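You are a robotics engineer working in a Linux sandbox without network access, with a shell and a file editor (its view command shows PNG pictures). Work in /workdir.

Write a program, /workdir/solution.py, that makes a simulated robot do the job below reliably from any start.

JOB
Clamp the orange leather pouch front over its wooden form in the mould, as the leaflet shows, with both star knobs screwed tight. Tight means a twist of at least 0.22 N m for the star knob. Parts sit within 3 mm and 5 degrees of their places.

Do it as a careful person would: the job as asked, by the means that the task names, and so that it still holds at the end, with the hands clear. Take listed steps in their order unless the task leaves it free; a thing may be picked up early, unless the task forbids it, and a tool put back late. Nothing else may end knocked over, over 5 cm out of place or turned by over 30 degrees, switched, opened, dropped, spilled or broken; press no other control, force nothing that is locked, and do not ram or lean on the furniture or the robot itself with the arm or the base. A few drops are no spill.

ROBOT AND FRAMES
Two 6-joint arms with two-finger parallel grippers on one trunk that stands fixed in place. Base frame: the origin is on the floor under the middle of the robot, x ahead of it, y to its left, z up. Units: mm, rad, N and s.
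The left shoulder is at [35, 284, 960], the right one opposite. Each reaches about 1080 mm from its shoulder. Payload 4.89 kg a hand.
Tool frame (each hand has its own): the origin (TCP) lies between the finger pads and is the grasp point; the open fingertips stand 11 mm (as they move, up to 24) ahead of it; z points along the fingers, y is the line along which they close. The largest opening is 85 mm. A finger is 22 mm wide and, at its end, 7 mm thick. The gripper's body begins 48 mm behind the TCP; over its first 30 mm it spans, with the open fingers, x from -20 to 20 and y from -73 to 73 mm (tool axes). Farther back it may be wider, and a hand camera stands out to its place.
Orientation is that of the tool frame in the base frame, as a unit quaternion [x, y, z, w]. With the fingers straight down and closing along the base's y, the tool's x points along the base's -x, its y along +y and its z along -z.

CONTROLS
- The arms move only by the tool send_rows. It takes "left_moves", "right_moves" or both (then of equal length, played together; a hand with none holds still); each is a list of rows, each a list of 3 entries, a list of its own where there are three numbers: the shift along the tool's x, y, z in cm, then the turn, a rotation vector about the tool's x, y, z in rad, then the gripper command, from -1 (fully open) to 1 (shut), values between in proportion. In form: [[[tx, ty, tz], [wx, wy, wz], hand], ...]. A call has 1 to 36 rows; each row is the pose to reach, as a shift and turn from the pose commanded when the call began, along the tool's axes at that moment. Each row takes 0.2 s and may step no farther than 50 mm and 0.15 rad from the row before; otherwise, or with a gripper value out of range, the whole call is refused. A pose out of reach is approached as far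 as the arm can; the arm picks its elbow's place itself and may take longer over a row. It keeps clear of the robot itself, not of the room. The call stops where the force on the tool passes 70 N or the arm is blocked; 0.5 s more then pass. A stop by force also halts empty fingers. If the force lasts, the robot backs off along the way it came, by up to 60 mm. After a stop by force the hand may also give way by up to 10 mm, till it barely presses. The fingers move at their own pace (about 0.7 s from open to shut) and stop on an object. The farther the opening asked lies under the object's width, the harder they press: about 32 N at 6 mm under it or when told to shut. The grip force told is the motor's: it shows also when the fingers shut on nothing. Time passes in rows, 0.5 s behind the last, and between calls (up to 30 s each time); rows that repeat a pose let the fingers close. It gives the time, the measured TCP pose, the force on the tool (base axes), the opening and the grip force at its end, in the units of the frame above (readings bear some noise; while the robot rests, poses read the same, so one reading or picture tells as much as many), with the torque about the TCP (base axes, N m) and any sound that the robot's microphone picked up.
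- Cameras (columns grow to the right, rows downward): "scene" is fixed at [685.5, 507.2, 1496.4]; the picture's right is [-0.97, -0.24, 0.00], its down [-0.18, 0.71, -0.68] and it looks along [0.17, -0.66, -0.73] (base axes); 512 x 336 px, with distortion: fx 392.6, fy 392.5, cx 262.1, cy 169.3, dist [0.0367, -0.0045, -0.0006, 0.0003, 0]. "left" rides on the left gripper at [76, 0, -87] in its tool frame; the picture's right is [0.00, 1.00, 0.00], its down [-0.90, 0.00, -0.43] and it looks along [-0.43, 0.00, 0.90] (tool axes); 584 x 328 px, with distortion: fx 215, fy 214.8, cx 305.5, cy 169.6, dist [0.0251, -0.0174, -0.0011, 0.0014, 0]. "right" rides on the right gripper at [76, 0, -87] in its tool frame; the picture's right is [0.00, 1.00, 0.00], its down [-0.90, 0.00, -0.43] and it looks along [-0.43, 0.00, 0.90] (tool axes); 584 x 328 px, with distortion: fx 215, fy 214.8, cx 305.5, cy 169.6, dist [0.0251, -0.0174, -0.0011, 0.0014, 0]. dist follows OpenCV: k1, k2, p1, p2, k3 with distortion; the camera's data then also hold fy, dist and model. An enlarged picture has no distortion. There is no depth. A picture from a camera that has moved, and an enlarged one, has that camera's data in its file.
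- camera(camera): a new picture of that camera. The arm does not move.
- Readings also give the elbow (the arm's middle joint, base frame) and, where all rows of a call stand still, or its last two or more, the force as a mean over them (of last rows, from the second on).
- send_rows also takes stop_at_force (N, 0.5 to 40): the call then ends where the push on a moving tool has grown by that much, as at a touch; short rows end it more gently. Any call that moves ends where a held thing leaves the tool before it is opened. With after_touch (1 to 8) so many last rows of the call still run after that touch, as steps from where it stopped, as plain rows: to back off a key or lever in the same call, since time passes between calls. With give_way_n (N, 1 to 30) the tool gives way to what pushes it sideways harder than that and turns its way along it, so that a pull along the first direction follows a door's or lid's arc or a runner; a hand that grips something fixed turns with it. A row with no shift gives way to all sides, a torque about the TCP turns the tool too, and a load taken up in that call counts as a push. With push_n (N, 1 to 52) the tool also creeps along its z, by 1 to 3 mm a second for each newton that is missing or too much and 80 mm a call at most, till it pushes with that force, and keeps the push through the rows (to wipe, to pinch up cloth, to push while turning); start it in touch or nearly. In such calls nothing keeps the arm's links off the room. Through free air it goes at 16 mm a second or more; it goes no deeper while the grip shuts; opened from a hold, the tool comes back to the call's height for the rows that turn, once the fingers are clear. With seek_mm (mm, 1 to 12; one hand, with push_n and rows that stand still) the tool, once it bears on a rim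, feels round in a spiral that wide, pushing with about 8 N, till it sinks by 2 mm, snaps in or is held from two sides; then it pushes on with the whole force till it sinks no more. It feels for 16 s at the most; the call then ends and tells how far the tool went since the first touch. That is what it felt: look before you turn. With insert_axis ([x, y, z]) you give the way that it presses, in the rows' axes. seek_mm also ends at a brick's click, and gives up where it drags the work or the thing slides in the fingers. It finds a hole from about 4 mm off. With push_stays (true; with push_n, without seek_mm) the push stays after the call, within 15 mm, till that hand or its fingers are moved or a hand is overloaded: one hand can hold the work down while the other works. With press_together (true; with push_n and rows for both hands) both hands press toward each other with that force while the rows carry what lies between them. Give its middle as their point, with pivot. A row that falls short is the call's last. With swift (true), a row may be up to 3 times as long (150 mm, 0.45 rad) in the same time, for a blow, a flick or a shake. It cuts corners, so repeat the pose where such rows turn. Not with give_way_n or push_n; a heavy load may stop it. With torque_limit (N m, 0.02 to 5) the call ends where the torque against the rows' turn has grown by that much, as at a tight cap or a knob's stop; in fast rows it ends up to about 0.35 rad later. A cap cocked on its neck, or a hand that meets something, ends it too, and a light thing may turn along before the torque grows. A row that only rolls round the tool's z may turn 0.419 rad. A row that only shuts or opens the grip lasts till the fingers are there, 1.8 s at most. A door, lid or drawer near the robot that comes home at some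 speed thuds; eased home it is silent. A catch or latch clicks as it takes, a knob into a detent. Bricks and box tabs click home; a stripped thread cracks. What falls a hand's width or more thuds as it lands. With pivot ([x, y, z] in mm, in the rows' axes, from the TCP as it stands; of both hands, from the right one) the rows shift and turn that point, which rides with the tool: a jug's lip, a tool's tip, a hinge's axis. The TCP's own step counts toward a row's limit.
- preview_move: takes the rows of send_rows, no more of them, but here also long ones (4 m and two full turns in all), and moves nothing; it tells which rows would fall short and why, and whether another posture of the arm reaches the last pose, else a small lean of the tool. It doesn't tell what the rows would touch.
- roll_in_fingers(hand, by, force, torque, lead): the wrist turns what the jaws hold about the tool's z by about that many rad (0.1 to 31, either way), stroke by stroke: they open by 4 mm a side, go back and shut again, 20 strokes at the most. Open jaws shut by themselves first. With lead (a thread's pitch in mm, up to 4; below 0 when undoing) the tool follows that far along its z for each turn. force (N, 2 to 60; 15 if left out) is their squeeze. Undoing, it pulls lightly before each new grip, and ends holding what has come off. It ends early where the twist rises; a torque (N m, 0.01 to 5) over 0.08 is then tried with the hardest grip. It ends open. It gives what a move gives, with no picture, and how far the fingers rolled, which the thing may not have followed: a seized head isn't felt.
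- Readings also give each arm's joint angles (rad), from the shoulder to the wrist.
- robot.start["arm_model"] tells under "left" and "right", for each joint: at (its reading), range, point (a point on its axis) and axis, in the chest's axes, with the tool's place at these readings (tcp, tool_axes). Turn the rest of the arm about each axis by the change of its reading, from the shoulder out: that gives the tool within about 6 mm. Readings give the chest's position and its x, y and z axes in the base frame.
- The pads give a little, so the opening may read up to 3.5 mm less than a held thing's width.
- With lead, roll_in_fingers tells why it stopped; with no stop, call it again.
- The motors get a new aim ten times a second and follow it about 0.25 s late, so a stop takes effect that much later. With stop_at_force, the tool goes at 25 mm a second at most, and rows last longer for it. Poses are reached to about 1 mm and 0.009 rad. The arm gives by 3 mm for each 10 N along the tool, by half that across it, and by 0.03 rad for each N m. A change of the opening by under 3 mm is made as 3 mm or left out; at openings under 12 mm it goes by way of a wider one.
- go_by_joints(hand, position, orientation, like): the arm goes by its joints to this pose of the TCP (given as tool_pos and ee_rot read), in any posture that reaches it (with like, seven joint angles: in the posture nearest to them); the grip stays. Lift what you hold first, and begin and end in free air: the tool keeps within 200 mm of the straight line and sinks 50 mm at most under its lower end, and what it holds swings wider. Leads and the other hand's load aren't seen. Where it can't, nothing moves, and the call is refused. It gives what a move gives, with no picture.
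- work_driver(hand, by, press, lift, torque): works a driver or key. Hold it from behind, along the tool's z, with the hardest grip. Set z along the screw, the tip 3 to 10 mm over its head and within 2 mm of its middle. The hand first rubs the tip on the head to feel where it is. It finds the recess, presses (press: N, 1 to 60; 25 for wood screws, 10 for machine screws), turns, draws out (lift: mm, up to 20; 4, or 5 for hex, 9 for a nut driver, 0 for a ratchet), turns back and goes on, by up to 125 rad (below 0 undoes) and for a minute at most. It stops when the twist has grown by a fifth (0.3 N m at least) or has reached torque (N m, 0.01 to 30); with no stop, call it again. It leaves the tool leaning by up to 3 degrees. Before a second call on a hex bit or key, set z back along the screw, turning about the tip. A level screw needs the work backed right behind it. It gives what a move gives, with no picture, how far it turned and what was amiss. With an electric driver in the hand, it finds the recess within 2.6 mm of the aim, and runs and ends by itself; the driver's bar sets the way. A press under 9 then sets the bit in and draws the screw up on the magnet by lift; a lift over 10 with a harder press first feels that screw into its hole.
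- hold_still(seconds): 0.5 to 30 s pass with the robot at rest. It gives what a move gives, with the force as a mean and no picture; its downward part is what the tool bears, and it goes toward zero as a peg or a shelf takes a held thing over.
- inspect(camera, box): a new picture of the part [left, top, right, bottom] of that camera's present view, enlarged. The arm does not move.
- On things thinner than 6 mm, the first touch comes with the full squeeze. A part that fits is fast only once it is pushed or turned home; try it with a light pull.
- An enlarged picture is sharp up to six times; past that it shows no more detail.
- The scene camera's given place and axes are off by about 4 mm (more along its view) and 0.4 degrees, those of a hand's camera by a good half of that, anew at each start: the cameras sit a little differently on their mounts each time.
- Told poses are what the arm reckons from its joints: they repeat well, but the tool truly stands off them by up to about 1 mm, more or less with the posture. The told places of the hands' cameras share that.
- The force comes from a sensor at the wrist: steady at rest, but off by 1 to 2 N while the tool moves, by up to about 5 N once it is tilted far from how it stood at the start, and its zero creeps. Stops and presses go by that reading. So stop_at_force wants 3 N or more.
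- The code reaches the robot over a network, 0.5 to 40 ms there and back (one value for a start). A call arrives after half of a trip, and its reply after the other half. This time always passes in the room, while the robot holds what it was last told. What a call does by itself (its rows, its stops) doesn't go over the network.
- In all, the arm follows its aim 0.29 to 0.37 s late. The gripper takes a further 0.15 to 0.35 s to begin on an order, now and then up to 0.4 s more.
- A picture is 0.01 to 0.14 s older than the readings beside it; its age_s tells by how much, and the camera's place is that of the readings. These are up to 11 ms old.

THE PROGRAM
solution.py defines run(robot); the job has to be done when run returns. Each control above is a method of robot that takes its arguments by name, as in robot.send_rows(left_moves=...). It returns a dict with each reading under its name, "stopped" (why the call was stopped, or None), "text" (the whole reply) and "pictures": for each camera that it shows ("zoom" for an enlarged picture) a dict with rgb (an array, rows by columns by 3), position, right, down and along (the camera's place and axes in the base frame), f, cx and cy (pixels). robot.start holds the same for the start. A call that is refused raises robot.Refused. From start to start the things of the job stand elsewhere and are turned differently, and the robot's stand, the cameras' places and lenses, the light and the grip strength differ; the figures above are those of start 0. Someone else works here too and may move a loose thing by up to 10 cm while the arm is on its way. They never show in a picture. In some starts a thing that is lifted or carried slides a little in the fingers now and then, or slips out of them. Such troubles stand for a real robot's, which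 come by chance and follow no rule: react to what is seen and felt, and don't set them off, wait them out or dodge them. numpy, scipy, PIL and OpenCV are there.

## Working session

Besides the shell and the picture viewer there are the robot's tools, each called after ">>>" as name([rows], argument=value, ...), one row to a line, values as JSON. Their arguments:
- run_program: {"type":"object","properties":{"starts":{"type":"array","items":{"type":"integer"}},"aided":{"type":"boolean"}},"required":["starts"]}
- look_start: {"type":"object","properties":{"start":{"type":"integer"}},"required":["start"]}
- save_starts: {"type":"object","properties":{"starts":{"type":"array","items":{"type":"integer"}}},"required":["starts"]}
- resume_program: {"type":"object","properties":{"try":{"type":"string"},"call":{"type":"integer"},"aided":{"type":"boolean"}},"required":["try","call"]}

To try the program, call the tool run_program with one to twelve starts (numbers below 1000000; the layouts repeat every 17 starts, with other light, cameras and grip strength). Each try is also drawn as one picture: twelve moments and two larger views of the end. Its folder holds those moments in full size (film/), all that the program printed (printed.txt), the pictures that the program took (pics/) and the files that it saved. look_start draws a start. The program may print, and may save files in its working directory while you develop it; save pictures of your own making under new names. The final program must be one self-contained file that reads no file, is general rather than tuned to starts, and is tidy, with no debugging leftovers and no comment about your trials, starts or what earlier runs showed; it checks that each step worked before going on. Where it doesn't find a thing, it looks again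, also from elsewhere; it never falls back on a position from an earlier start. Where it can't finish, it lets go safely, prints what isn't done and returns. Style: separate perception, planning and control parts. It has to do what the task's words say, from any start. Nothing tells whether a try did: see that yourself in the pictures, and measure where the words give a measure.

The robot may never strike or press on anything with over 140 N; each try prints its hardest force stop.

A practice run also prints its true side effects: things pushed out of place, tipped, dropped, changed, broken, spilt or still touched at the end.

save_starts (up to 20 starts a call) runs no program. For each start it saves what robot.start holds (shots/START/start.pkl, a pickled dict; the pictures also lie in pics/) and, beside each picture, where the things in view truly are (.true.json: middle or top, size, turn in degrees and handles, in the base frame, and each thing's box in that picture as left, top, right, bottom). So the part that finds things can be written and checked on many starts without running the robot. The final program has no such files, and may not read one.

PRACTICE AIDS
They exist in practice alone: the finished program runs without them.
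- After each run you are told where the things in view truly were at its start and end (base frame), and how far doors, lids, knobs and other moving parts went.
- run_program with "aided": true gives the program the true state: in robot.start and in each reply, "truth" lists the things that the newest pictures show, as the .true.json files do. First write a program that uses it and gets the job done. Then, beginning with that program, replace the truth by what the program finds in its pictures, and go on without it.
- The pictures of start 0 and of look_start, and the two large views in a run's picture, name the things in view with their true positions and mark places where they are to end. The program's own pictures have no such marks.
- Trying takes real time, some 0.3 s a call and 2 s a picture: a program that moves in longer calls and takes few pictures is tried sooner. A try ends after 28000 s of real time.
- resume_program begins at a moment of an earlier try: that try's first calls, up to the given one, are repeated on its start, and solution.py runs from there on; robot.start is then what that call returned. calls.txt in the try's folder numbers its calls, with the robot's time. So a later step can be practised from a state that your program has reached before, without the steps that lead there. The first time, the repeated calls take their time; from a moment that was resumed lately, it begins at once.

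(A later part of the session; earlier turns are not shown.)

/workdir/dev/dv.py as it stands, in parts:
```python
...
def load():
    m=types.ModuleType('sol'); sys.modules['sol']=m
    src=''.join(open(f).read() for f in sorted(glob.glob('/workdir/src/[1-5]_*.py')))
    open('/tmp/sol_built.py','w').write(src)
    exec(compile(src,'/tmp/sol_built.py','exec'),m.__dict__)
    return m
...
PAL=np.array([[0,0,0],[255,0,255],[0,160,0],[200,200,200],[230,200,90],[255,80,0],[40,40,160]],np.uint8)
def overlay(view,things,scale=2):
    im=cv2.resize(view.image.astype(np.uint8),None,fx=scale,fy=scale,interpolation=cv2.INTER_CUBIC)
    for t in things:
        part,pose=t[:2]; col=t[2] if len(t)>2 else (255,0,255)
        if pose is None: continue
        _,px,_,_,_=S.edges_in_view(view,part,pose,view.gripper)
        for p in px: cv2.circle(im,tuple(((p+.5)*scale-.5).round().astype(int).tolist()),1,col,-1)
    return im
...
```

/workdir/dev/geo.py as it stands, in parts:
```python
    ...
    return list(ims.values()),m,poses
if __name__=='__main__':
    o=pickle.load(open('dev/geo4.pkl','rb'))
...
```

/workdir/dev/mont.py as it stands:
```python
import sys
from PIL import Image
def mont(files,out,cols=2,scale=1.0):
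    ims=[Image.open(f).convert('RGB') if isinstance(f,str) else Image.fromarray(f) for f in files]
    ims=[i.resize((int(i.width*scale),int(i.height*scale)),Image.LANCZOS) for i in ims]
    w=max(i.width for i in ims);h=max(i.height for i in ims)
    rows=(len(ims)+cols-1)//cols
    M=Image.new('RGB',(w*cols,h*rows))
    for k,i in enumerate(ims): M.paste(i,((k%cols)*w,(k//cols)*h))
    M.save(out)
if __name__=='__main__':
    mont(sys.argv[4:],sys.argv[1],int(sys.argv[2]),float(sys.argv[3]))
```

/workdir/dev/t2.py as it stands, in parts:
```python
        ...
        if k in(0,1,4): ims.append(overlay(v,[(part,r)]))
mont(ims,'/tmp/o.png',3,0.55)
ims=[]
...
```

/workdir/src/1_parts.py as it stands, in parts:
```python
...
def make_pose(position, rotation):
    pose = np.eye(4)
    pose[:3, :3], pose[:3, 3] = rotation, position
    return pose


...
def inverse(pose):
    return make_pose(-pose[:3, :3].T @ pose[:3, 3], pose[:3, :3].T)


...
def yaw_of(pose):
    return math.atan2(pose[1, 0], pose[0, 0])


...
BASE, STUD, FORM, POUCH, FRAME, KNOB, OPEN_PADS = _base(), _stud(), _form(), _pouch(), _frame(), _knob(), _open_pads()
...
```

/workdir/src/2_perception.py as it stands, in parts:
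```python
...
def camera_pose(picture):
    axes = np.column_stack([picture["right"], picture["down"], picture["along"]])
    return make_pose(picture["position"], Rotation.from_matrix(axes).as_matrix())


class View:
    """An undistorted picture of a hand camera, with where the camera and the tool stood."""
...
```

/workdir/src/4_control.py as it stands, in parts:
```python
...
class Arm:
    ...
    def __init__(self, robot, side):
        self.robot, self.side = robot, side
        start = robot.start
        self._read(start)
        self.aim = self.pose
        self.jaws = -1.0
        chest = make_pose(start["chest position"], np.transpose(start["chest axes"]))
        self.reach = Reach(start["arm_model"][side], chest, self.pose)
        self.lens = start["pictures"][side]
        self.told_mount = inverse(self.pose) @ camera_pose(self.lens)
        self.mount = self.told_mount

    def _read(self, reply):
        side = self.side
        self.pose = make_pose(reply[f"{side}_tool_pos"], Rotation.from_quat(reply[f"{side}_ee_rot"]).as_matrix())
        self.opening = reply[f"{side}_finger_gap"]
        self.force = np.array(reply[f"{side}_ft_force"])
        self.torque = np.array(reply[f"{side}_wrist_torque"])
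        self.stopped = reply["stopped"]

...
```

View /workdir/runs/010_start6/film.png

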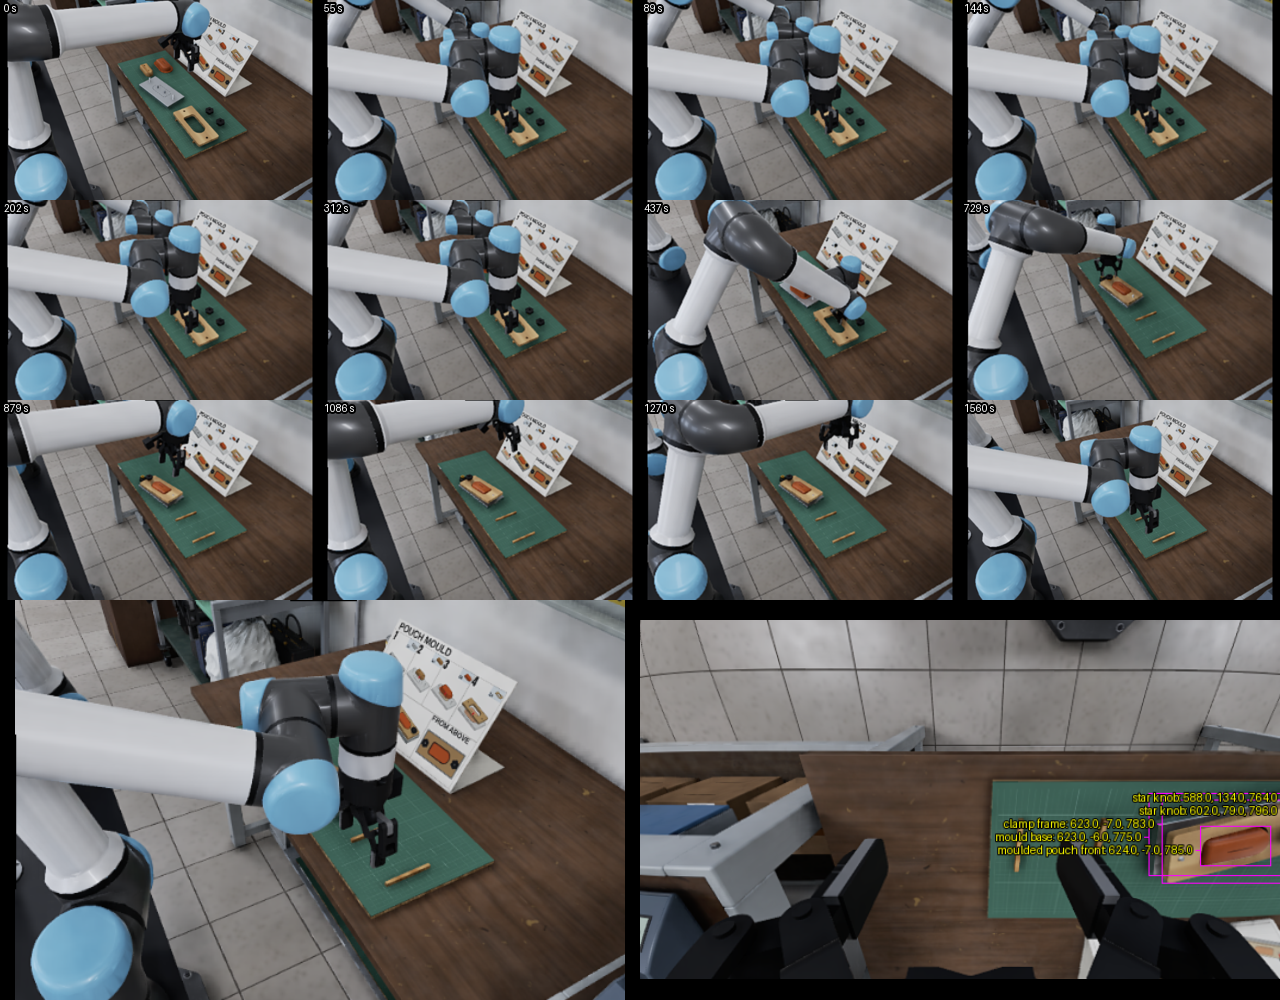

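```bash
cd /workdir; sed -n 120,200p runs/010_start6/printed.txt | cut -c1-330
cat > dev/rec.py <<'E'
from dv import *
def loadrec(run):
    R=pickle.load(open(f'/workdir/runs/{run}/rec.pkl','rb'))
    calls=[c for c in R['log'] if not isinstance(c[2],str)]
    return R,calls
NAMES={p.name:p for p in (BASE,STUD,FORM,POUCH,FRAME,KNOB)}
def getpic(calls,n):
    p=dict(list(calls[n][2]['pictures'].values())[0]); p['rgb']=cv2.imdecode(p['rgb'],1); return p
def gap_at(calls,n):
    side=calls[n][1]['camera']
    for k in range(n,-1,-1):
        if side+'_finger_gap' in calls[k][2]: return calls[k][2][side+'_finger_gap']
def getview(R,calls,n):
    for tag,k,cam,tool,things in R['views']:
        if k==n: return View(getpic(calls,n),cam,tool,gap_at(calls,n)),[(NAMES[a],b) for a,b in things]
    p=getpic(calls,n); side=calls[n][1]['camera']
    st=calls[0][2]; told=inverse(make_pose(st[side+'_tool_pos'],Rotation.from_quat(st[side+'_ee_rot']).as_matrix()))@camera_pose(st['pictures'][side])
    tool=camera_pose(p)@inverse(told); mount=told
    for tag,k,cam,t,things in R['views']:
        if calls[k][1].get('camera')==side: mount=inverse(t)@cam
    return View(p,tool@mount,tool,gap_at(calls,n)),[]
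def show(run,ns,cols=2,scale=0.8,colours=False,out='/tmp/o.png'):
    R,calls=loadrec(run); ims=[]
    for n in ns:
        v,things=getview(R,calls,n)
        im=overlay(v,[(p,q,c) for (p,q),c in zip(things,((0,255,255),(255,0,255)))][(0 if len(things)<2 or things[1][1] is None else 1):])
        cv2.putText(im,str(n),(10,40),0,1.3,(255,255,0),3); ims.append(im)
        if colours: ims.append(cv2.resize(PAL[v.colours],None,fx=2,fy=2,interpolation=0))
    mont(ims,out,cols,scale)
if __name__=='__main__':
    a=sys.argv[1:]; col='-c' in a; a=[x for x in a if x!='-c']
    ns=[int(x) for x in a[1:]]
    k=len(ns)*(2 if col else 1)
    show(a[0],ns,cols=1 if k==1 else 2 if k<=6 or col else 3,scale=0.7 if k<=6 else 0.5,colours=col)
E
cd dev; python3 rec.py 010_start6 44 48 23 257
```

```text
[282  403.9]   felt True: part in base frame (-0.7 0.1 18.8 yaw -0.1 tilt 0.5) F [-0.3  0.  -0.1]
[287  410.1]   lying pouch front guess (624.0 -7.8 770.4 yaw 102.9 tilt 0.0) -> (625.0 -9.0 770.1 yaw 103.6 tilt 0.0)
[287  410.1] PLAN clamp frame right into_mould=True cost 0.85 grasp [-0. 39. 26.] lean 0.00 goal (624.0 -7.8 772.8 yaw 102.9 tilt 0.0)
[290  417.8]   mould True (623.3 -6.6 751.6 yaw 103.0 tilt 0.0)
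[293  425.6]   lying clamp frame guess (644.7 -278.7 762.9 yaw -90.1 tilt 0.0) -> (645.9 -278.0 762.8 yaw -90.0 tilt 0.0)
[299  435.2]   held clamp frame tool-in-part [-0.3 39.1 26.3] change [-0.   0.2  0.1] rot [-0.2  0.2 -0. ]
[302  438.6]   held clamp frame tool-in-part [-0.3 38.9 26.4] change [ 0.4  0.  -0.3] rot [-0.1 -0.3 -0. ]
[305  448.8]   held clamp frame tool-in-part [-0.3 39.  26.3] change [ 0.  -0.   0.1] rot [ 0.1 -0.  -0. ]
[309  453.3]   held clamp frame tool-in-part [-0.4 39.  26.2] change [ 0. -0.  0.] rot [ 0.1  0.  -0. ]
[313  459.2]   felt False: part in base frame (-0.1 0.4 41.7 yaw 0.1 tilt 0.5) F [ 0.1  0.4 -0.3]
[318  465.7]   lying clamp frame guess (623.3 -6.6 772.0 yaw 103.0 tilt 0.0) -> (623.6 -7.7 774.3 yaw 102.9 tilt 0.0)
[318  465.7] PLAN star knob right into_mould=True cost 0.07 grasp [-0.  0. 36.] lean 0.00 goal (603.6 79.2 784.0 yaw 13.0 tilt 0.0)
[320  469.7]   mould True (621.8 -3.8 757.0 yaw 103.0 tilt 0.0)
[321  469.7]   stud (602.0 81.9 757.0 yaw 103.0 tilt 0.0) -> None
[323  473.1]   lying star knob guess (750.1 -319.1 751.4 yaw -30.1 tilt 0.0) -> (751.1 -318.4 751.5 yaw -29.8 tilt 0.0)
[329  482.7]   held star knob tool-in-part [ 0.3 -0.6 34.7] change [-0.7  0.2  1.3] rot [-0.3  0.5 -0.3]
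[332  486.9]   held star knob tool-in-part [ 0.1  0.  35. ] change [-0.7 -0.1  1.3] rot [-0.2  0.9 -0.4]
[334  490.6]   held star knob tool-in-part [ 0.2  0.  34.9] change [-0.   0.1  0.1] rot [ 0.2 -0.1  0.1]
[338  495.1]   held star knob tool-in-part [ 0.2  0.  34.8] change [-0.  0.  0.] rot [0. 0. 0.]
[342  501.4]    ~ send_rows right [601.1, 81.9, 834.5] F [-0.2, 0.7, 1.1] T [-0.08, -0.07, 0.01] gap 36.9 ["stopped in row 6 (right hand): the force on the tool changed by as much as was asked; the commanded pose now lies on the row's line, as far along as t"]
[342  501.4]   felt True: part in base frame (88.1 1.2 42.6 yaw -89.8 tilt 0.4) F [-0.2  0.7  1.1]
[343  523.8]    ~ roll_in_fingers right [601.4, 81.8, 831.5] F [-0.2, 0.5, 0.2] T [-0.1, -0.04, 0.01] gap 0.0 ['fingers rolled: 2.269', 'strokes: 2', 'stopped: the grip shut on nothing']
[344  525.9]    ~ roll_in_fingers right [601.5, 81.8, 831.5] F [-0.2, 0.6, 0.5] T [-0.12, -0.03, 0.01] gap 0.0 ['fingers rolled: 0.0', 'strokes: 0', 'stopped: the jaws are shut, and hold nothing']
[345  528.1]    ~ roll_in_fingers right [601.5, 81.8, 831.5] F [-0.3, 0.6, 0.3] T [-0.12, -0.05, 0.01] gap 0.0 ['fingers rolled: 0.0', 'strokes: 0', 'stopped: the jaws are shut, and hold nothing']
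[346  530.3]    ~ roll_in_fingers right [601.5, 81.8, 831.5] F [-0.3, 0.5, 0.3] T [-0.1, -0.05, 0.01] gap 0.0 ['fingers rolled: 0.0', 'strokes: 0', 'stopped: the jaws are shut, and hold nothing']
[347  532.5]    ~ roll_in_fingers right [601.5, 81.8, 831.5] F [-0.2, 0.6, 0.3] T [-0.1, -0.03, 0.01] gap 0.0 ['fingers rolled: 0.0', 'strokes: 0', 'stopped: the jaws are shut, and hold nothing']
Trying again: the star knob does not get tight.
[349  535.6] PLAN star knob right into_mould=True cost 0.09 grasp [-0.  0. 36.] lean 0.00 goal (602.0 81.9 789.4 yaw 43.0 tilt 0.0)
[351  537.5]   mould True (623.5 -7.6 753.5 yaw 103.0 tilt 0.0)
[352  537.5]   stud (603.7 78.1 753.5 yaw 103.0 tilt 0.0) -> (602.7 78.4 753.5 yaw 103.0 tilt 0.0)
[354  540.7]   lying star knob guess (750.2 -239.0 751.4 yaw 30.3 tilt 0.0) -> (751.2 -238.0 751.5 yaw 29.3 tilt 0.0)
[360  550.5]   held star knob None
Trying again: the star knob is not to be seen in the fingers.
[361  553.0] PLAN star knob right into_mould=True cost 0.09 grasp [-0.  0. 36.] lean 0.00 goal (603.7 78.1 785.9 yaw 43.0 tilt 0.0)
[363  556.1]   mould True (624.1 -7.7 753.3 yaw 103.4 tilt 0.0)
[364  556.1]   stud (603.8 78.0 753.3 yaw 103.4 tilt 0.0) -> (602.7 78.3 753.4 yaw 103.4 tilt 0.0)
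[366  559.1]   lying star knob guess (751.2 -238.0 751.5 yaw 29.3 tilt 0.0) -> None
[368  559.1]   lying star knob guess (687.5 -265.0 753.3 yaw 0.0 tilt 0.0) -> (688.0 -264.8 753.3 yaw -1.6 tilt 0.0)
Trying again: the star knob is no longer where it was.
[368  559.1] PLAN star knob right into_mould=True cost 0.08 grasp [-0.  0. 36.] lean 0.00 goal (603.8 78.0 785.7 yaw 43.4 tilt 0.0)
[370  563.1]   mould True (623.5 -7.6 753.4 yaw 103.0 tilt 0.0)
[371  563.1]   stud (603.8 78.2 753.4 yaw 103.0 tilt 0.0) -> (602.6 78.4 753.4 yaw 103.0 tilt 0.0)
[373  566.3]   lying star knob guess (688.0 -264.8 753.3 yaw -1.6 tilt 0.0) -> (687.8 -264.9 753.3 yaw -1.6 tilt 0.0)
[379  575.4]   held star knob tool-in-part [ 0.6 -0.  37.2] change [-0.2 -0.  -0.6] rot [-0.5  0.5 -0. ]
[382  579.2]   held star knob tool-in-part [ 0.7 -0.  37.3] change [-0.8 -0.1 -1. ] rot [-0.1  0.3 -0.1]
[385  584.0]   held star knob tool-in-part [ 0.7 -0.  37.2] change [-0.1 -0.   0.1] rot [-0.1  0.2 -0.1]
[388  587.2]   held star knob tool-in-part [ 0.7 -0.1 37.3] change [ 0.1 -0.  -0.1] rot [-0.1 -0.1 -0.1]
[390  590.7]    ~ send_rows right [603.0, 79.3, 830.4] F [-0.1, 1.0, 1.6] T [-0.06, -0.04, 0.02] gap 36.9 ["stopped in row 7 (right hand): the force on the tool changed by as much as was asked; the commanded pose now lies on the row's line, as far along as t"]
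[390  590.7]   felt True: part in base frame (89.0 1.0 39.7 yaw -60.1 tilt 0.2) F [-0.1  1.   1.6]
[391  661.1]    ~ roll_in_fingers right [602.2, 78.6, 827.8] F [0.0, -0.2, -0.1] T [0.02, 0.0, -0.01] gap 54.9 ['fingers rolled: 18.5', 'strokes: 7']
[392  728.9]    ~ roll_in_fingers right [602.1, 78.8, 826.5] F [0.4, -0.2, 0.1] T [0.0, 0.06, 0.0] gap 54.9 ['fingers rolled: 15.708', 'strokes: 6']
[393  790.9]    ~ roll_in_fingers right [601.7, 79.2, 825.7] F [0.9, -0.1, 0.0] T [-0.02, 0.12, 0.0] gap 54.9 ['fingers rolled: 9.791', 'strokes: 6', 'stopped: the twist at the wrist rose to the torque asked for']
[402  802.4]   mould True (618.9 -1.9 771.4 yaw 104.1 tilt 0.0)
[409  811.0]   lying star knob guess (592.5 145.0 771.4 yaw 0.0 tilt 0.0) -> None
[416  823.1]   lying star knob guess (795.0 -400.0 771.4 yaw 0.0 tilt 0.0) -> None
Trying again: the star knob is not to be seen.
[429  842.1]   mould True (618.8 -1.9 771.8 yaw 104.1 tilt 0.0)
[436  850.8]   lying star knob guess (592.5 145.0 771.8 yaw 0.0 tilt 0.0) -> None
[443  862.6]   lying star knob guess (792.5 -405.0 771.8 yaw 0.0 tilt 0.0) -> None
[450  874.0]   lying star knob guess (582.5 107.5 771.8 yaw 0.0 tilt 0.0) -> None
Trying again: the star knob is not to be seen.
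[457  883.0]   mould True (618.7 -1.8 771.6 yaw 104.1 tilt 0.0)
[464  891.7]   lying star knob guess (592.5 145.0 771.6 yaw 0.0 tilt 0.0) -> None
[471  903.4]   lying star knob guess (792.5 -407.5 771.6 yaw 0.0 tilt 0.0) -> None
[478  914.3]   lying star knob guess (580.0 107.5 771.6 yaw 0.0 tilt 0.0) -> None
Trying again: the star knob is not to be seen.
[485  923.2]   mould True (618.9 -1.8 771.7 yaw 104.1 tilt 0.0)
[492  931.9]   lying star knob guess (592.5 145.0 771.7 yaw 0.0 tilt 0.0) -> None
[499  943.8]   lying star knob guess (795.0 -402.5 771.7 yaw 0.0 tilt 0.0) -> None
Trying again: the star knob is not to be seen.
[512  962.5]   mould True (618.9 -2.0 771.9 yaw 104.1 tilt 0.0)
[519  971.2]   lying star knob guess (592.5 145.0 771.9 yaw 0.0 tilt 0.0) -> None
[526  982.9]   lying star knob guess (795.0 -405.0 771.9 yaw 0.0 tilt 0.0) -> None
Trying again: the star knob is not to be seen.
[539 1001.4]   mould True (619.0 -1.9 771.7 yaw 104.2 tilt 0.0)
[546 1009.9]   lying star knob guess (592.5 145.0 771.7 yaw 0.0 tilt 0.0) -> None
[553 1021.9]   lying star knob guess (795.0 -405.0 771.7 yaw 0.0 tilt 0.0) -> None
[560 1033.5]   lying star knob guess (582.5 107.5 771.7 yaw 0.0 tilt 0.0) -> None
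Trying again: the star knob is not to be seen.
[567 1042.2]   mould True (618.9 -1.9 771.7 yaw 104.1 tilt 0.0)
[574 1050.6]   lying star knob guess (592.5 145.0 771.7 yaw 0.0 tilt 0.0) -> None
```

View /tmp/o.png

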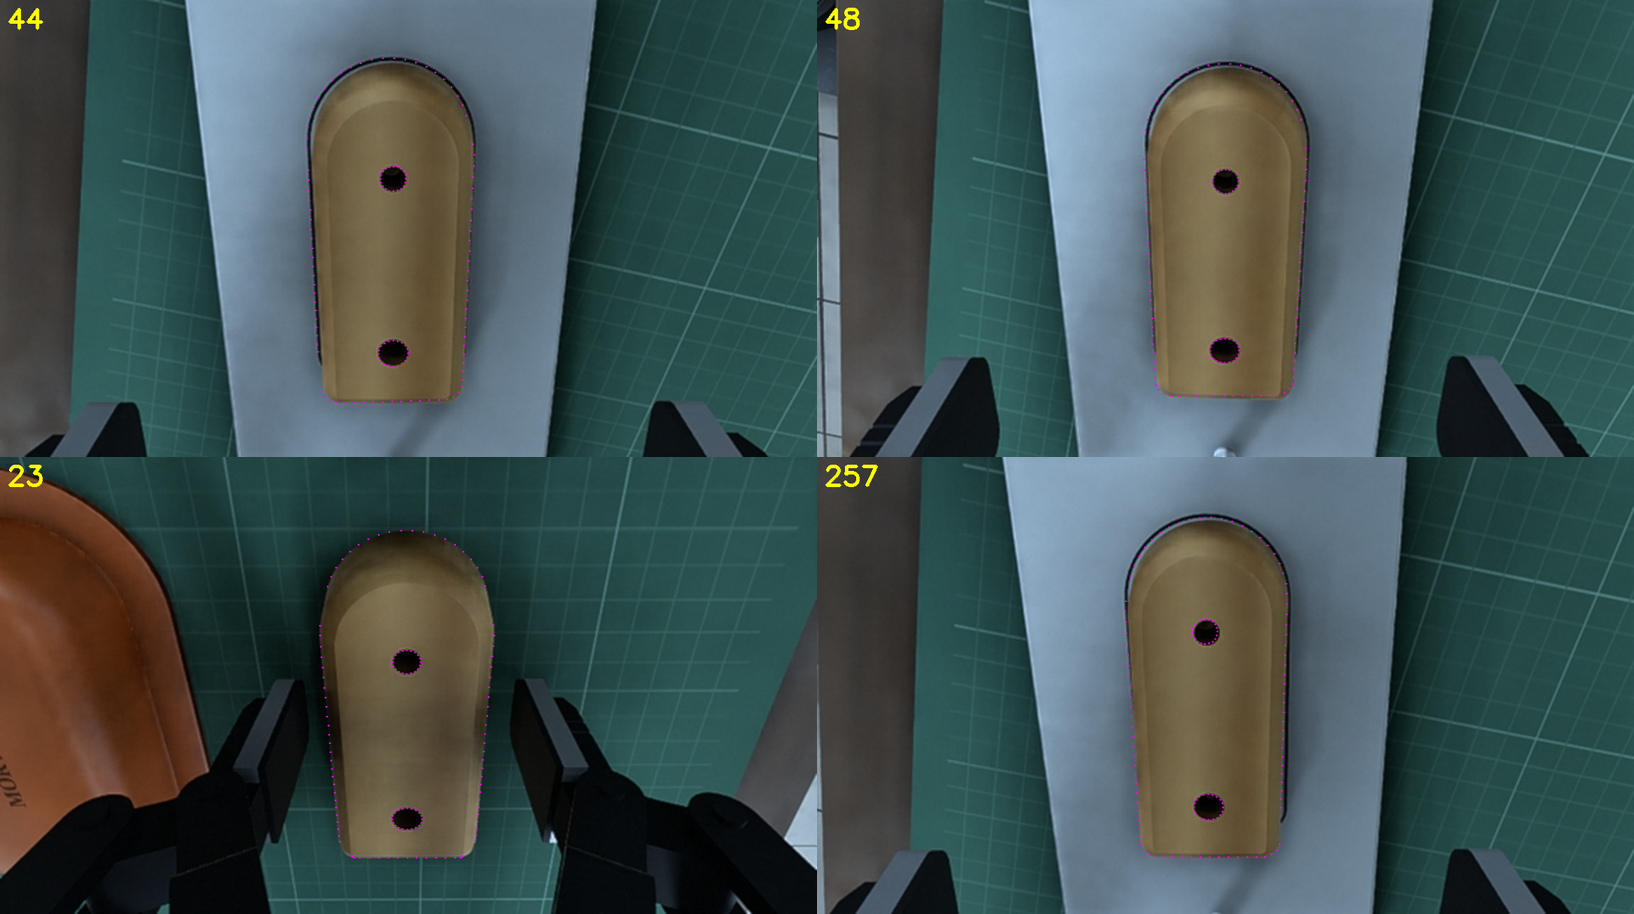

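```bash
cd /workdir/dev; python3 rec.py 010_start6 287 309 318 320 321 351 352 360 402 409 416 338
```

```text
(no output)
```

View /tmp/o.png

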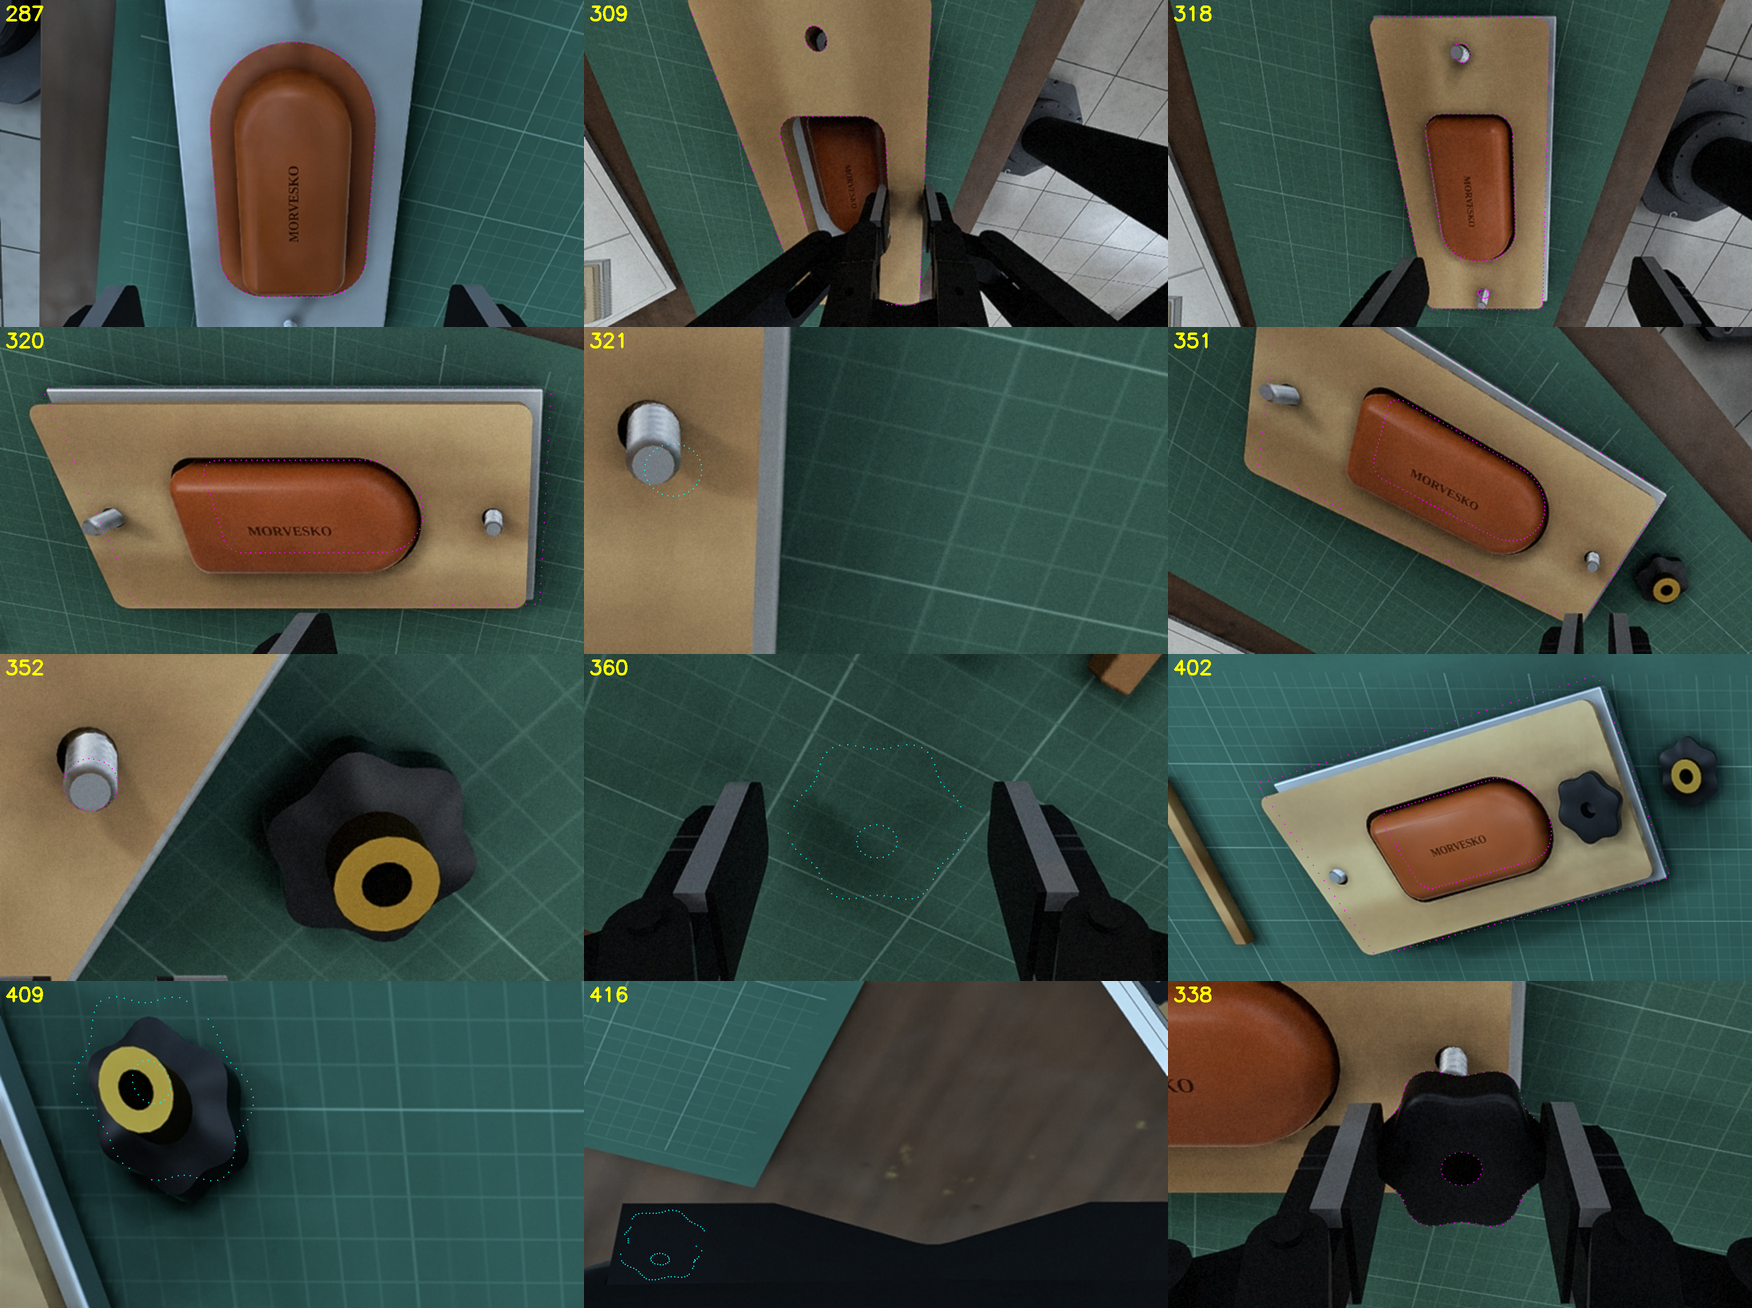

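```bash
cd /workdir/dev; cat > calls.py <<'E'
from rec import *
R,calls=loadrec(sys.argv[1])
for n in range(int(sys.argv[2]),int(sys.argv[3])+1):
    name,kw,r=calls[n]
    if name in('inspect','camera'): print(n,name,kw); continue
    side=kw.get('hand') or ('left' if 'left_moves' in kw else 'right')
    rows=kw.get(side+'_moves')
    P=make_pose(r[side+'_tool_pos'],Rotation.from_quat(r[side+'_ee_rot']).as_matrix())
    print(n,r['clock'],name,side,{k:v for k,v in kw.items() if 'moves' not in k},rows and (len(rows),(np.array(rows[-1][0])*10).round(2).tolist(),np.round(rows[-1][1],4).tolist(),round(rows[-1][2],2)),r[side+'_tool_pos'],P[:2,2].round(4),'yaw %.2f'%np.degrees(yaw_of(P)),'F',r[side+'_ft_force'],'T',r[side+'_wrist_torque'],'gap',r[side+'_finger_gap'],'q6',r[side+'_joint angles'][6])
E
python3 calls.py 010_start6 15 44 | cut -c1-260;  python3 calls.py 010_start6 380 394 | cut -c1-260
```

```text
15 11.8 send_rows right {} (10, [178.66, -230.0, 76.02], [0.0, 0.2, 0.0], -1.0) [469.8, -429.8, 1020.0] [ 0.002 -0.002] yaw 179.77 F [0.3, 0.6, -0.4] T [-0.11, 0.06, -0.01] gap 85.3 q6 -0.353
16 15.2 send_rows left {} (14, [52.61, -207.66, 237.87], [0.1344, 0.1689, 1.3391], -1.0) [626.2, -7.8, 886.7] [-0.0028 -0.0003] yaw 103.07 F [-0.7, 0.5, 0.1] T [-0.07, -0.09, 0.02] gap 85.3 q6 -0.887
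17 inspect {'camera': 'left', 'box': [214, 0, 397, 248]}
18 21.2 send_rows left {} (26, [190.15, 60.24, 18.77], [-0.0, 0.0, -2.9143], -1.0) [640.9, 190.8, 868.1] [ 0.0014 -0.0042] yaw -90.00 F [-0.5, -0.3, -0.1] T [0.04, -0.08, 0.0] gap 85.3 q6 1.73
19 inspect {'camera': 'left', 'box': [260, 80, 357, 220]}
20 23.1 send_rows left {} (2, [0.0, 0.0, 0.0], [0.0, 0.0, 0.0], -0.39) [640.9, 190.7, 868.1] [ 0.0014 -0.0042] yaw -90.00 F [-0.2, -0.4, -0.1] T [0.05, -0.05, 0.0] gap 59.3 q6 1.728
21 25.4 send_rows left {} (8, [1.22, 0.95, 54.34], [-0.0, 0.0, 0.0018], -0.39) [640.4, 190.0, 813.6] [ 0.0014 -0.0042] yaw -90.00 F [-0.8, 0.2, 0.1] T [-0.03, -0.09, 0.02] gap 59.3 q6 1.73
22 28.3 send_rows left {'stop_at_force': 8} (11, [0.0, 0.0, 32.0], [-0.0, 0.0, 0.0], -0.39) [640.6, 189.9, 781.5] [ 0.0014 -0.0042] yaw -90.00 F [0.0, 0.6, 0.0] T [-0.09, -0.01, 0.02] gap 59.3 q6 1.73
23 inspect {'camera': 'left', 'box': [229, 88, 383, 307]}
24 30.6 send_rows left {} (2, [0.0, 0.0, 0.0], [0.0, 0.0, 0.0], 1.0) [640.7, 189.9, 781.8] [ 0.     -0.0028] yaw -90.00 F [-0.7, 0.3, 2.4] T [-0.06, -0.1, 0.02] gap 44.5 q6 1.73
25 32.5 send_rows left {} (6, [-0.0, -0.0, -61.99], [0.0, 0.0, 0.0], 1.0) [640.4, 189.7, 842.8] [-0.0014 -0.0014] yaw -90.00 F [-0.3, 0.3, -0.5] T [-0.05, -0.03, 0.0] gap 44.5 q6 1.731
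26 inspect {'camera': 'left', 'box': [229, 88, 384, 307]}
27 34.0 send_rows left {} (4, [0.0, -0.0, -1.1], [0.0, 0.0, 0.0], 1.0) [640.5, 189.7, 844.1] [-0.0014 -0.0014] yaw -90.00 F [-0.5, 0.2, -0.7] T [-0.05, -0.07, 0.0] gap 44.5 q6 1.731
28 38.7 send_rows left {} (20, [97.81, 7.18, 0.04], [-0.001, 0.0007, 1.457], 1.0) [633.0, 92.3, 844.7] [-0.0059 -0.0023] yaw -173.69 F [0.1, 0.5, -0.9] T [-0.08, 0.02, 0.01] gap 44.5 q6 0.424
29 43.4 send_rows left {} (20, [18.23, -96.37, 0.03], [0.0006, 0.0011, 1.457], 1.0) [625.7, -5.8, 844.6] [-0.0072  0.0006] yaw 103.07 F [-0.1, 0.5, -0.2] T [-0.06, 0.01, 0.01] gap 44.5 q6 -0.89
30 inspect {'camera': 'left', 'box': [230, 90, 382, 307]}
31 44.9 send_rows left {} (4, [0.12, 0.01, 8.75], [-0.0013, 0.0021, -0.001], 1.0) [625.9, -5.9, 835.2] [-0.0072  0.0006] yaw 103.07 F [-0.2, 0.1, -0.4] T [-0.01, -0.02, 0.01] gap 44.5 q6 -0.888
32 46.5 send_rows left {} (4, [0.38, 0.04, -0.37], [-0.0061, 0.0006, 0.0017], 1.0) [626.3, -5.1, 835.9] [0.0037 0.0047] yaw 103.07 F [-0.1, 0.6, -0.6] T [-0.08, -0.01, 0.01] gap 44.5 q6 -0.887
33 48.0 send_rows left {} (4, [-0.32, -0.53, 0.33], [0.0055, -0.0009, 0.0018], 1.0) [625.7, -5.9, 835.9] [0.0037 0.0047] yaw 103.07 F [-0.1, 0.5, -0.7] T [-0.07, -0.01, 0.02] gap 44.5 q6 -0.887
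34 inspect {'camera': 'left', 'box': [230, 91, 382, 307]}
35 49.5 send_rows left {} (4, [0.03, -0.01, 0.95], [-0.0011, 0.0001, 0.0001], 1.0) [625.2, -5.4, 835.3] [0.0037 0.0047] yaw 103.07 F [-0.2, 0.3, -0.2] T [-0.04, -0.04, 0.0] gap 44.5 q6 -0.887
36 51.0 send_rows left {} (4, [-0.24, 0.59, 0.68], [0.0043, -0.0008, 0.0018], 1.0) [625.7, -6.1, 834.2] [-0.0072  0.0006] yaw 102.66 F [0.0, 0.2, -0.8] T [-0.01, 0.0, 0.01] gap 44.5 q6 -0.897
37 52.5 send_rows left {} (4, [0.56, 0.26, -0.42], [-0.0072, 0.0007, -0.0054], 1.0) [626.4, -5.3, 834.0] [0.0037 0.0047] yaw 103.07 F [-0.3, 0.1, -0.5] T [0.0, -0.03, 0.01] gap 44.5 q6 -0.887
38 54.9 send_rows left {'stop_at_force': 6} (13, [-0.11, -0.01, 38.0], [-0.0, 0.0, 0.0], 1.0) [626.8, -5.4, 814.8] [0.0037 0.0047] yaw 103.07 F [-0.1, 0.1, 0.6] T [-0.03, 0.01, 0.02] gap 44.5 q6 -0.887
39 58.5 send_rows left {'push_n': 10, 'seek_mm': 4, 'insert_axis': [-0.0037320671772091895, -0.004698084565522179, 0.9999819996759941]} (4, [0.0, 0.0, 0.0], [0.0, 0.0, 0.0], 1.0) [625.0, -5.5, 800.0] [-0.0031  0.0025] yaw 103.07 F [-1.3, 0.3, 2.0] T [0.06, -0.
40 59.9 send_rows left {} (2, [0.0, 0.0, 0.0], [0.0, 0.0, 0.0], -0.39) [625.0, -5.5, 800.0] [-0.0031  0.0025] yaw 103.07 F [-0.9, -0.1, 0.5] T [0.01, -0.14, 0.01] gap 59.3 q6 -0.888
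41 61.8 send_rows left {} (6, [0.21, -0.17, -67.65], [0.0, 0.0, 0.0], -0.39) [625.3, -5.6, 867.3] [-0.0031  0.0025] yaw 103.07 F [-0.7, 0.4, -0.1] T [-0.05, -0.11, 0.0] gap 59.3 q6 -0.887
42 63.3 send_rows left {} (4, [0.06, -0.05, -20.0], [0.0, 0.0, 0.0], -0.39) [625.3, -5.7, 887.6] [-0.0031  0.0025] yaw 103.07 F [-0.2, -0.3, -0.2] T [0.04, -0.04, -0.01] gap 59.3 q6 -0.887
43 64.9 send_rows left {} (2, [0.0, 0.0, 0.0], [0.0, 0.0, 0.0], -1.0) [625.3, -5.7, 887.6] [-0.0031  0.0025] yaw 103.07 F [0.0, 0.0, -0.4] T [0.01, 0.0, -0.01] gap 85.3 q6 -0.887
44 inspect {'camera': 'left', 'box': [262, 82, 359, 219]}
380 577.1 send_rows right {} (2, [0.0, 0.0, 0.0], [0.0, 0.0, 0.0], 1.0) [688.5, -264.5, 790.0] [-0.002  0.004] yaw 178.63 F [0.1, 0.9, 0.7] T [-0.17, 0.03, 0.03] gap 36.9 q6 0.056
381 579.2 send_rows right {} (7, [-0.0, -0.0, -73.47], [0.0, 0.0, 0.0], 1.0) [687.9, -265.0, 863.0] [-0.002  0.004] yaw 178.63 F [0.0, 0.7, -0.5] T [-0.12, 0.01, -0.02] gap 36.9 q6 0.056
382 inspect {'camera': 'right', 'box': [236, 140, 369, 267]}
383 580.7 send_rows right {} (4, [-0.0, -0.0, -1.08], [0.0, 0.0, 0.0], 1.0) [688.2, -264.8, 864.0] [-0.002  0.004] yaw 178.63 F [-0.1, 0.5, -0.5] T [-0.09, -0.01, -0.02] gap 36.9 q6 0.056
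384 584.0 send_rows right {} (13, [94.24, 341.23, 0.05], [-0.004, -0.0039, -0.7805], 1.0) [602.7, 78.5, 865.5] [0.0015 0.007 ] yaw -136.82 F [0.4, 0.0, -0.5] T [-0.02, 0.05, 0.0] gap 36.9 q6 -0.195
385 inspect {'camera': 'right', 'box': [236, 138, 369, 264]}
386 585.7 send_rows right {} (5, [0.07, -0.08, 19.52], [-0.0013, -0.0027, -0.0009], 1.0) [603.0, 78.6, 845.7] [0.0056 0.013 ] yaw -136.82 F [-0.2, 0.2, 0.0] T [-0.06, -0.02, 0.01] gap 36.9 q6 -0.195
387 587.2 send_rows right {} (4, [-0.3, 0.07, 1.16], [0.0022, 0.0052, 0.0002], 1.0) [602.9, 78.9, 844.7] [0.0022 0.0052] yaw -136.82 F [0.1, 0.3, 0.4] T [-0.06, 0.01, 0.01] gap 36.9 q6 -0.194
388 inspect {'camera': 'right', 'box': [236, 138, 369, 264]}
389 588.7 send_rows right {} (4, [0.05, -0.04, 0.88], [-0.0021, 0.0022, -0.0013], 1.0) [603.0, 78.8, 843.6] [0.0022 0.0052] yaw -136.82 F [-0.2, 0.4, 0.2] T [-0.08, -0.03, 0.0] gap 36.9 q6 -0.194
390 590.7 send_rows right {'stop_at_force': 6} (7, [0.11, -0.11, 20.6], [-0.0, 0.0, -0.0], 1.0) [603.0, 79.3, 830.4] [0.0034 0.0078] yaw -136.82 F [-0.1, 1.0, 1.6] T [-0.06, -0.04, 0.02] gap 36.9 q6 -0.194
391 661.1 roll_in_fingers right {'hand': 'right', 'by': 31.0, 'torque': 0.32, 'lead': 1.25} None [602.2, 78.6, 827.8] [0.0095 0.0036] yaw 63.76 F [0.0, -0.2, -0.1] T [0.02, 0.0, -0.01] gap 54.9 q6 2.592
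392 728.9 roll_in_fingers right {'hand': 'right', 'by': 31.0, 'torque': 0.32, 'lead': 1.25} None [602.1, 78.8, 826.5] [0.0096 0.0035] yaw 63.34 F [0.4, -0.2, 0.1] T [0.0, 0.06, 0.0] gap 54.9 q6 2.597
393 790.9 roll_in_fingers right {'hand': 'right', 'by': 31.0, 'torque': 0.32, 'lead': 1.25} None [601.7, 79.2, 825.7] [0.0118 0.002 ] yaw -160.42 F [0.9, -0.1, 0.0] T [-0.02, 0.12, 0.0] gap 54.9 q6 0.222
394 792.6 send_rows right {} (5, [-0.5, -0.09, -42.68], [0.0, 0.0, 0.0], -0.29) [602.0, 79.3, 868.3] [0.0118 0.002 ] yaw -160.42 F [0.4, -0.4, -0.1] T [0.01, 0.06, 0.0] gap 54.9 q6 0.222
```

```bash
cd /workdir/dev; python3 rec.py 010_start6 44 320 352 8 7 338 -c; python3 - <<'E'
from rec import *
R,calls=loadrec('010_start6')
for n in (39,342,393): print(calls[n][2]['text'][:900]); print('--')
E
```

```text
clock: 58.5
left_tool_pos: [625.0, -5.5, 800.0]
left_ee_rot: [0.622, 0.783, 0.0, -0.002]
left_ft_force: [-1.3, 0.3, 2.0]
left_mean force: [-1.72, 0.35, 5.42]
left_wrist_torque: [0.06, -0.1, 0.02]
left_finger_gap: 44.5
left_grasp_force: 40.5
left_joint angles: [0.456, 0.726, 0.0, 1.489, 2.213, 1.573, -0.888]
left_elbow: [310.0, 289.9, 1277.9]
right_tool_pos: [469.9, -429.6, 1020.0]
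right_ee_rot: [0.002, 1.0, -0.002, 0.001]
right_ft_force: [-0.4, 0.1, -0.2]
right_mean force: [-0.37, 0.11, -0.09]
right_wrist_torque: [-0.04, -0.06, 0.0]
right_finger_gap: 85.3
right_grasp_force: 0.0
right_joint angles: [-0.354, -0.208, 0.0, 2.073, 1.869, 1.573, -0.351]
right_elbow: [-19.9, -382.9, 1375.9]
left joints allow a turn about the tool's z of: [2.094, -3.84]
the left tool went since the first touch: [-1.4, -0.1, -15.0]
chest position: [-0.0, 0.3, 960.0]
chest axes: [[1.0, 0.0, 0.0], [0.0, 1.0, 0.0], 
--
clock: 501.4
left_tool_pos: [467.3, 428.0, 1022.4]
left_ee_rot: [-0.002, 1.0, 0.004, 0.002]
left_ft_force: [-0.3, -0.2, -0.6]
left_wrist_torque: [0.02, -0.06, 0.01]
left_finger_gap: 85.3
left_grasp_force: 0.1
left_joint angles: [-0.351, -0.218, 0.0, 2.077, 1.864, 1.578, -0.347]
left_elbow: [-23.9, 382.0, 1374.9]
right_tool_pos: [601.1, 81.9, 834.5]
right_ee_rot: [-0.118, 0.993, -0.001, 0.005]
right_ft_force: [-0.2, 0.7, 1.1]
right_wrist_torque: [-0.08, -0.07, 0.01]
right_finger_gap: 36.9
right_grasp_force: 40.7
right_joint angles: [0.567, 0.738, 0.0, 1.361, 2.108, 1.578, 0.33]
right_elbow: [297.9, -259.8, 1274.1]
right joints allow a turn about the tool's z of: [2.618, -3.316]
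chest position: [-0.0, 0.3, 960.0]
chest axes: [[1.0, 0.0, 0.0], [0.0, 1.0, 0.0], [0.0, 0.0, 1.0]]
stopped in row 6 (right hand): the force on the tool changed by as much as was asked; the commanded pose now lies o
--
clock: 790.9
left_tool_pos: [467.3, 428.0, 1022.4]
left_ee_rot: [-0.002, 1.0, 0.004, 0.002]
left_ft_force: [-0.1, 0.1, 0.3]
left_mean force: [-0.06, 0.3, 0.18]
left_wrist_torque: [0.0, -0.01, 0.02]
left_finger_gap: 85.3
left_grasp_force: 0.2
left_joint angles: [-0.351, -0.218, 0.0, 2.077, 1.864, 1.578, -0.347]
left_elbow: [-23.9, 382.0, 1374.9]
right_tool_pos: [601.7, 79.2, 825.7]
right_ee_rot: [-0.17, 0.985, 0.0, 0.006]
right_ft_force: [0.9, -0.1, 0.0]
right_mean force: [0.91, -0.12, 0.11]
right_wrist_torque: [-0.02, 0.12, 0.0]
right_finger_gap: 54.9
right_grasp_force: 0.0
right_joint angles: [0.562, 0.747, 0.0, 1.375, 2.131, 1.574, 0.222]
right_elbow: [300.0, -260.1, 1271.9]
chest position: [-0.0, 0.3, 960.0]
chest axes: [[1.0, 0.0, 0.0], [0.0, 1.0, 0.0], [0.0, 0.0, 1.0]]
fingers rolled: 9.791
strokes: 6
stopped: the twist at the wrist rose to the torque asked for
--
```

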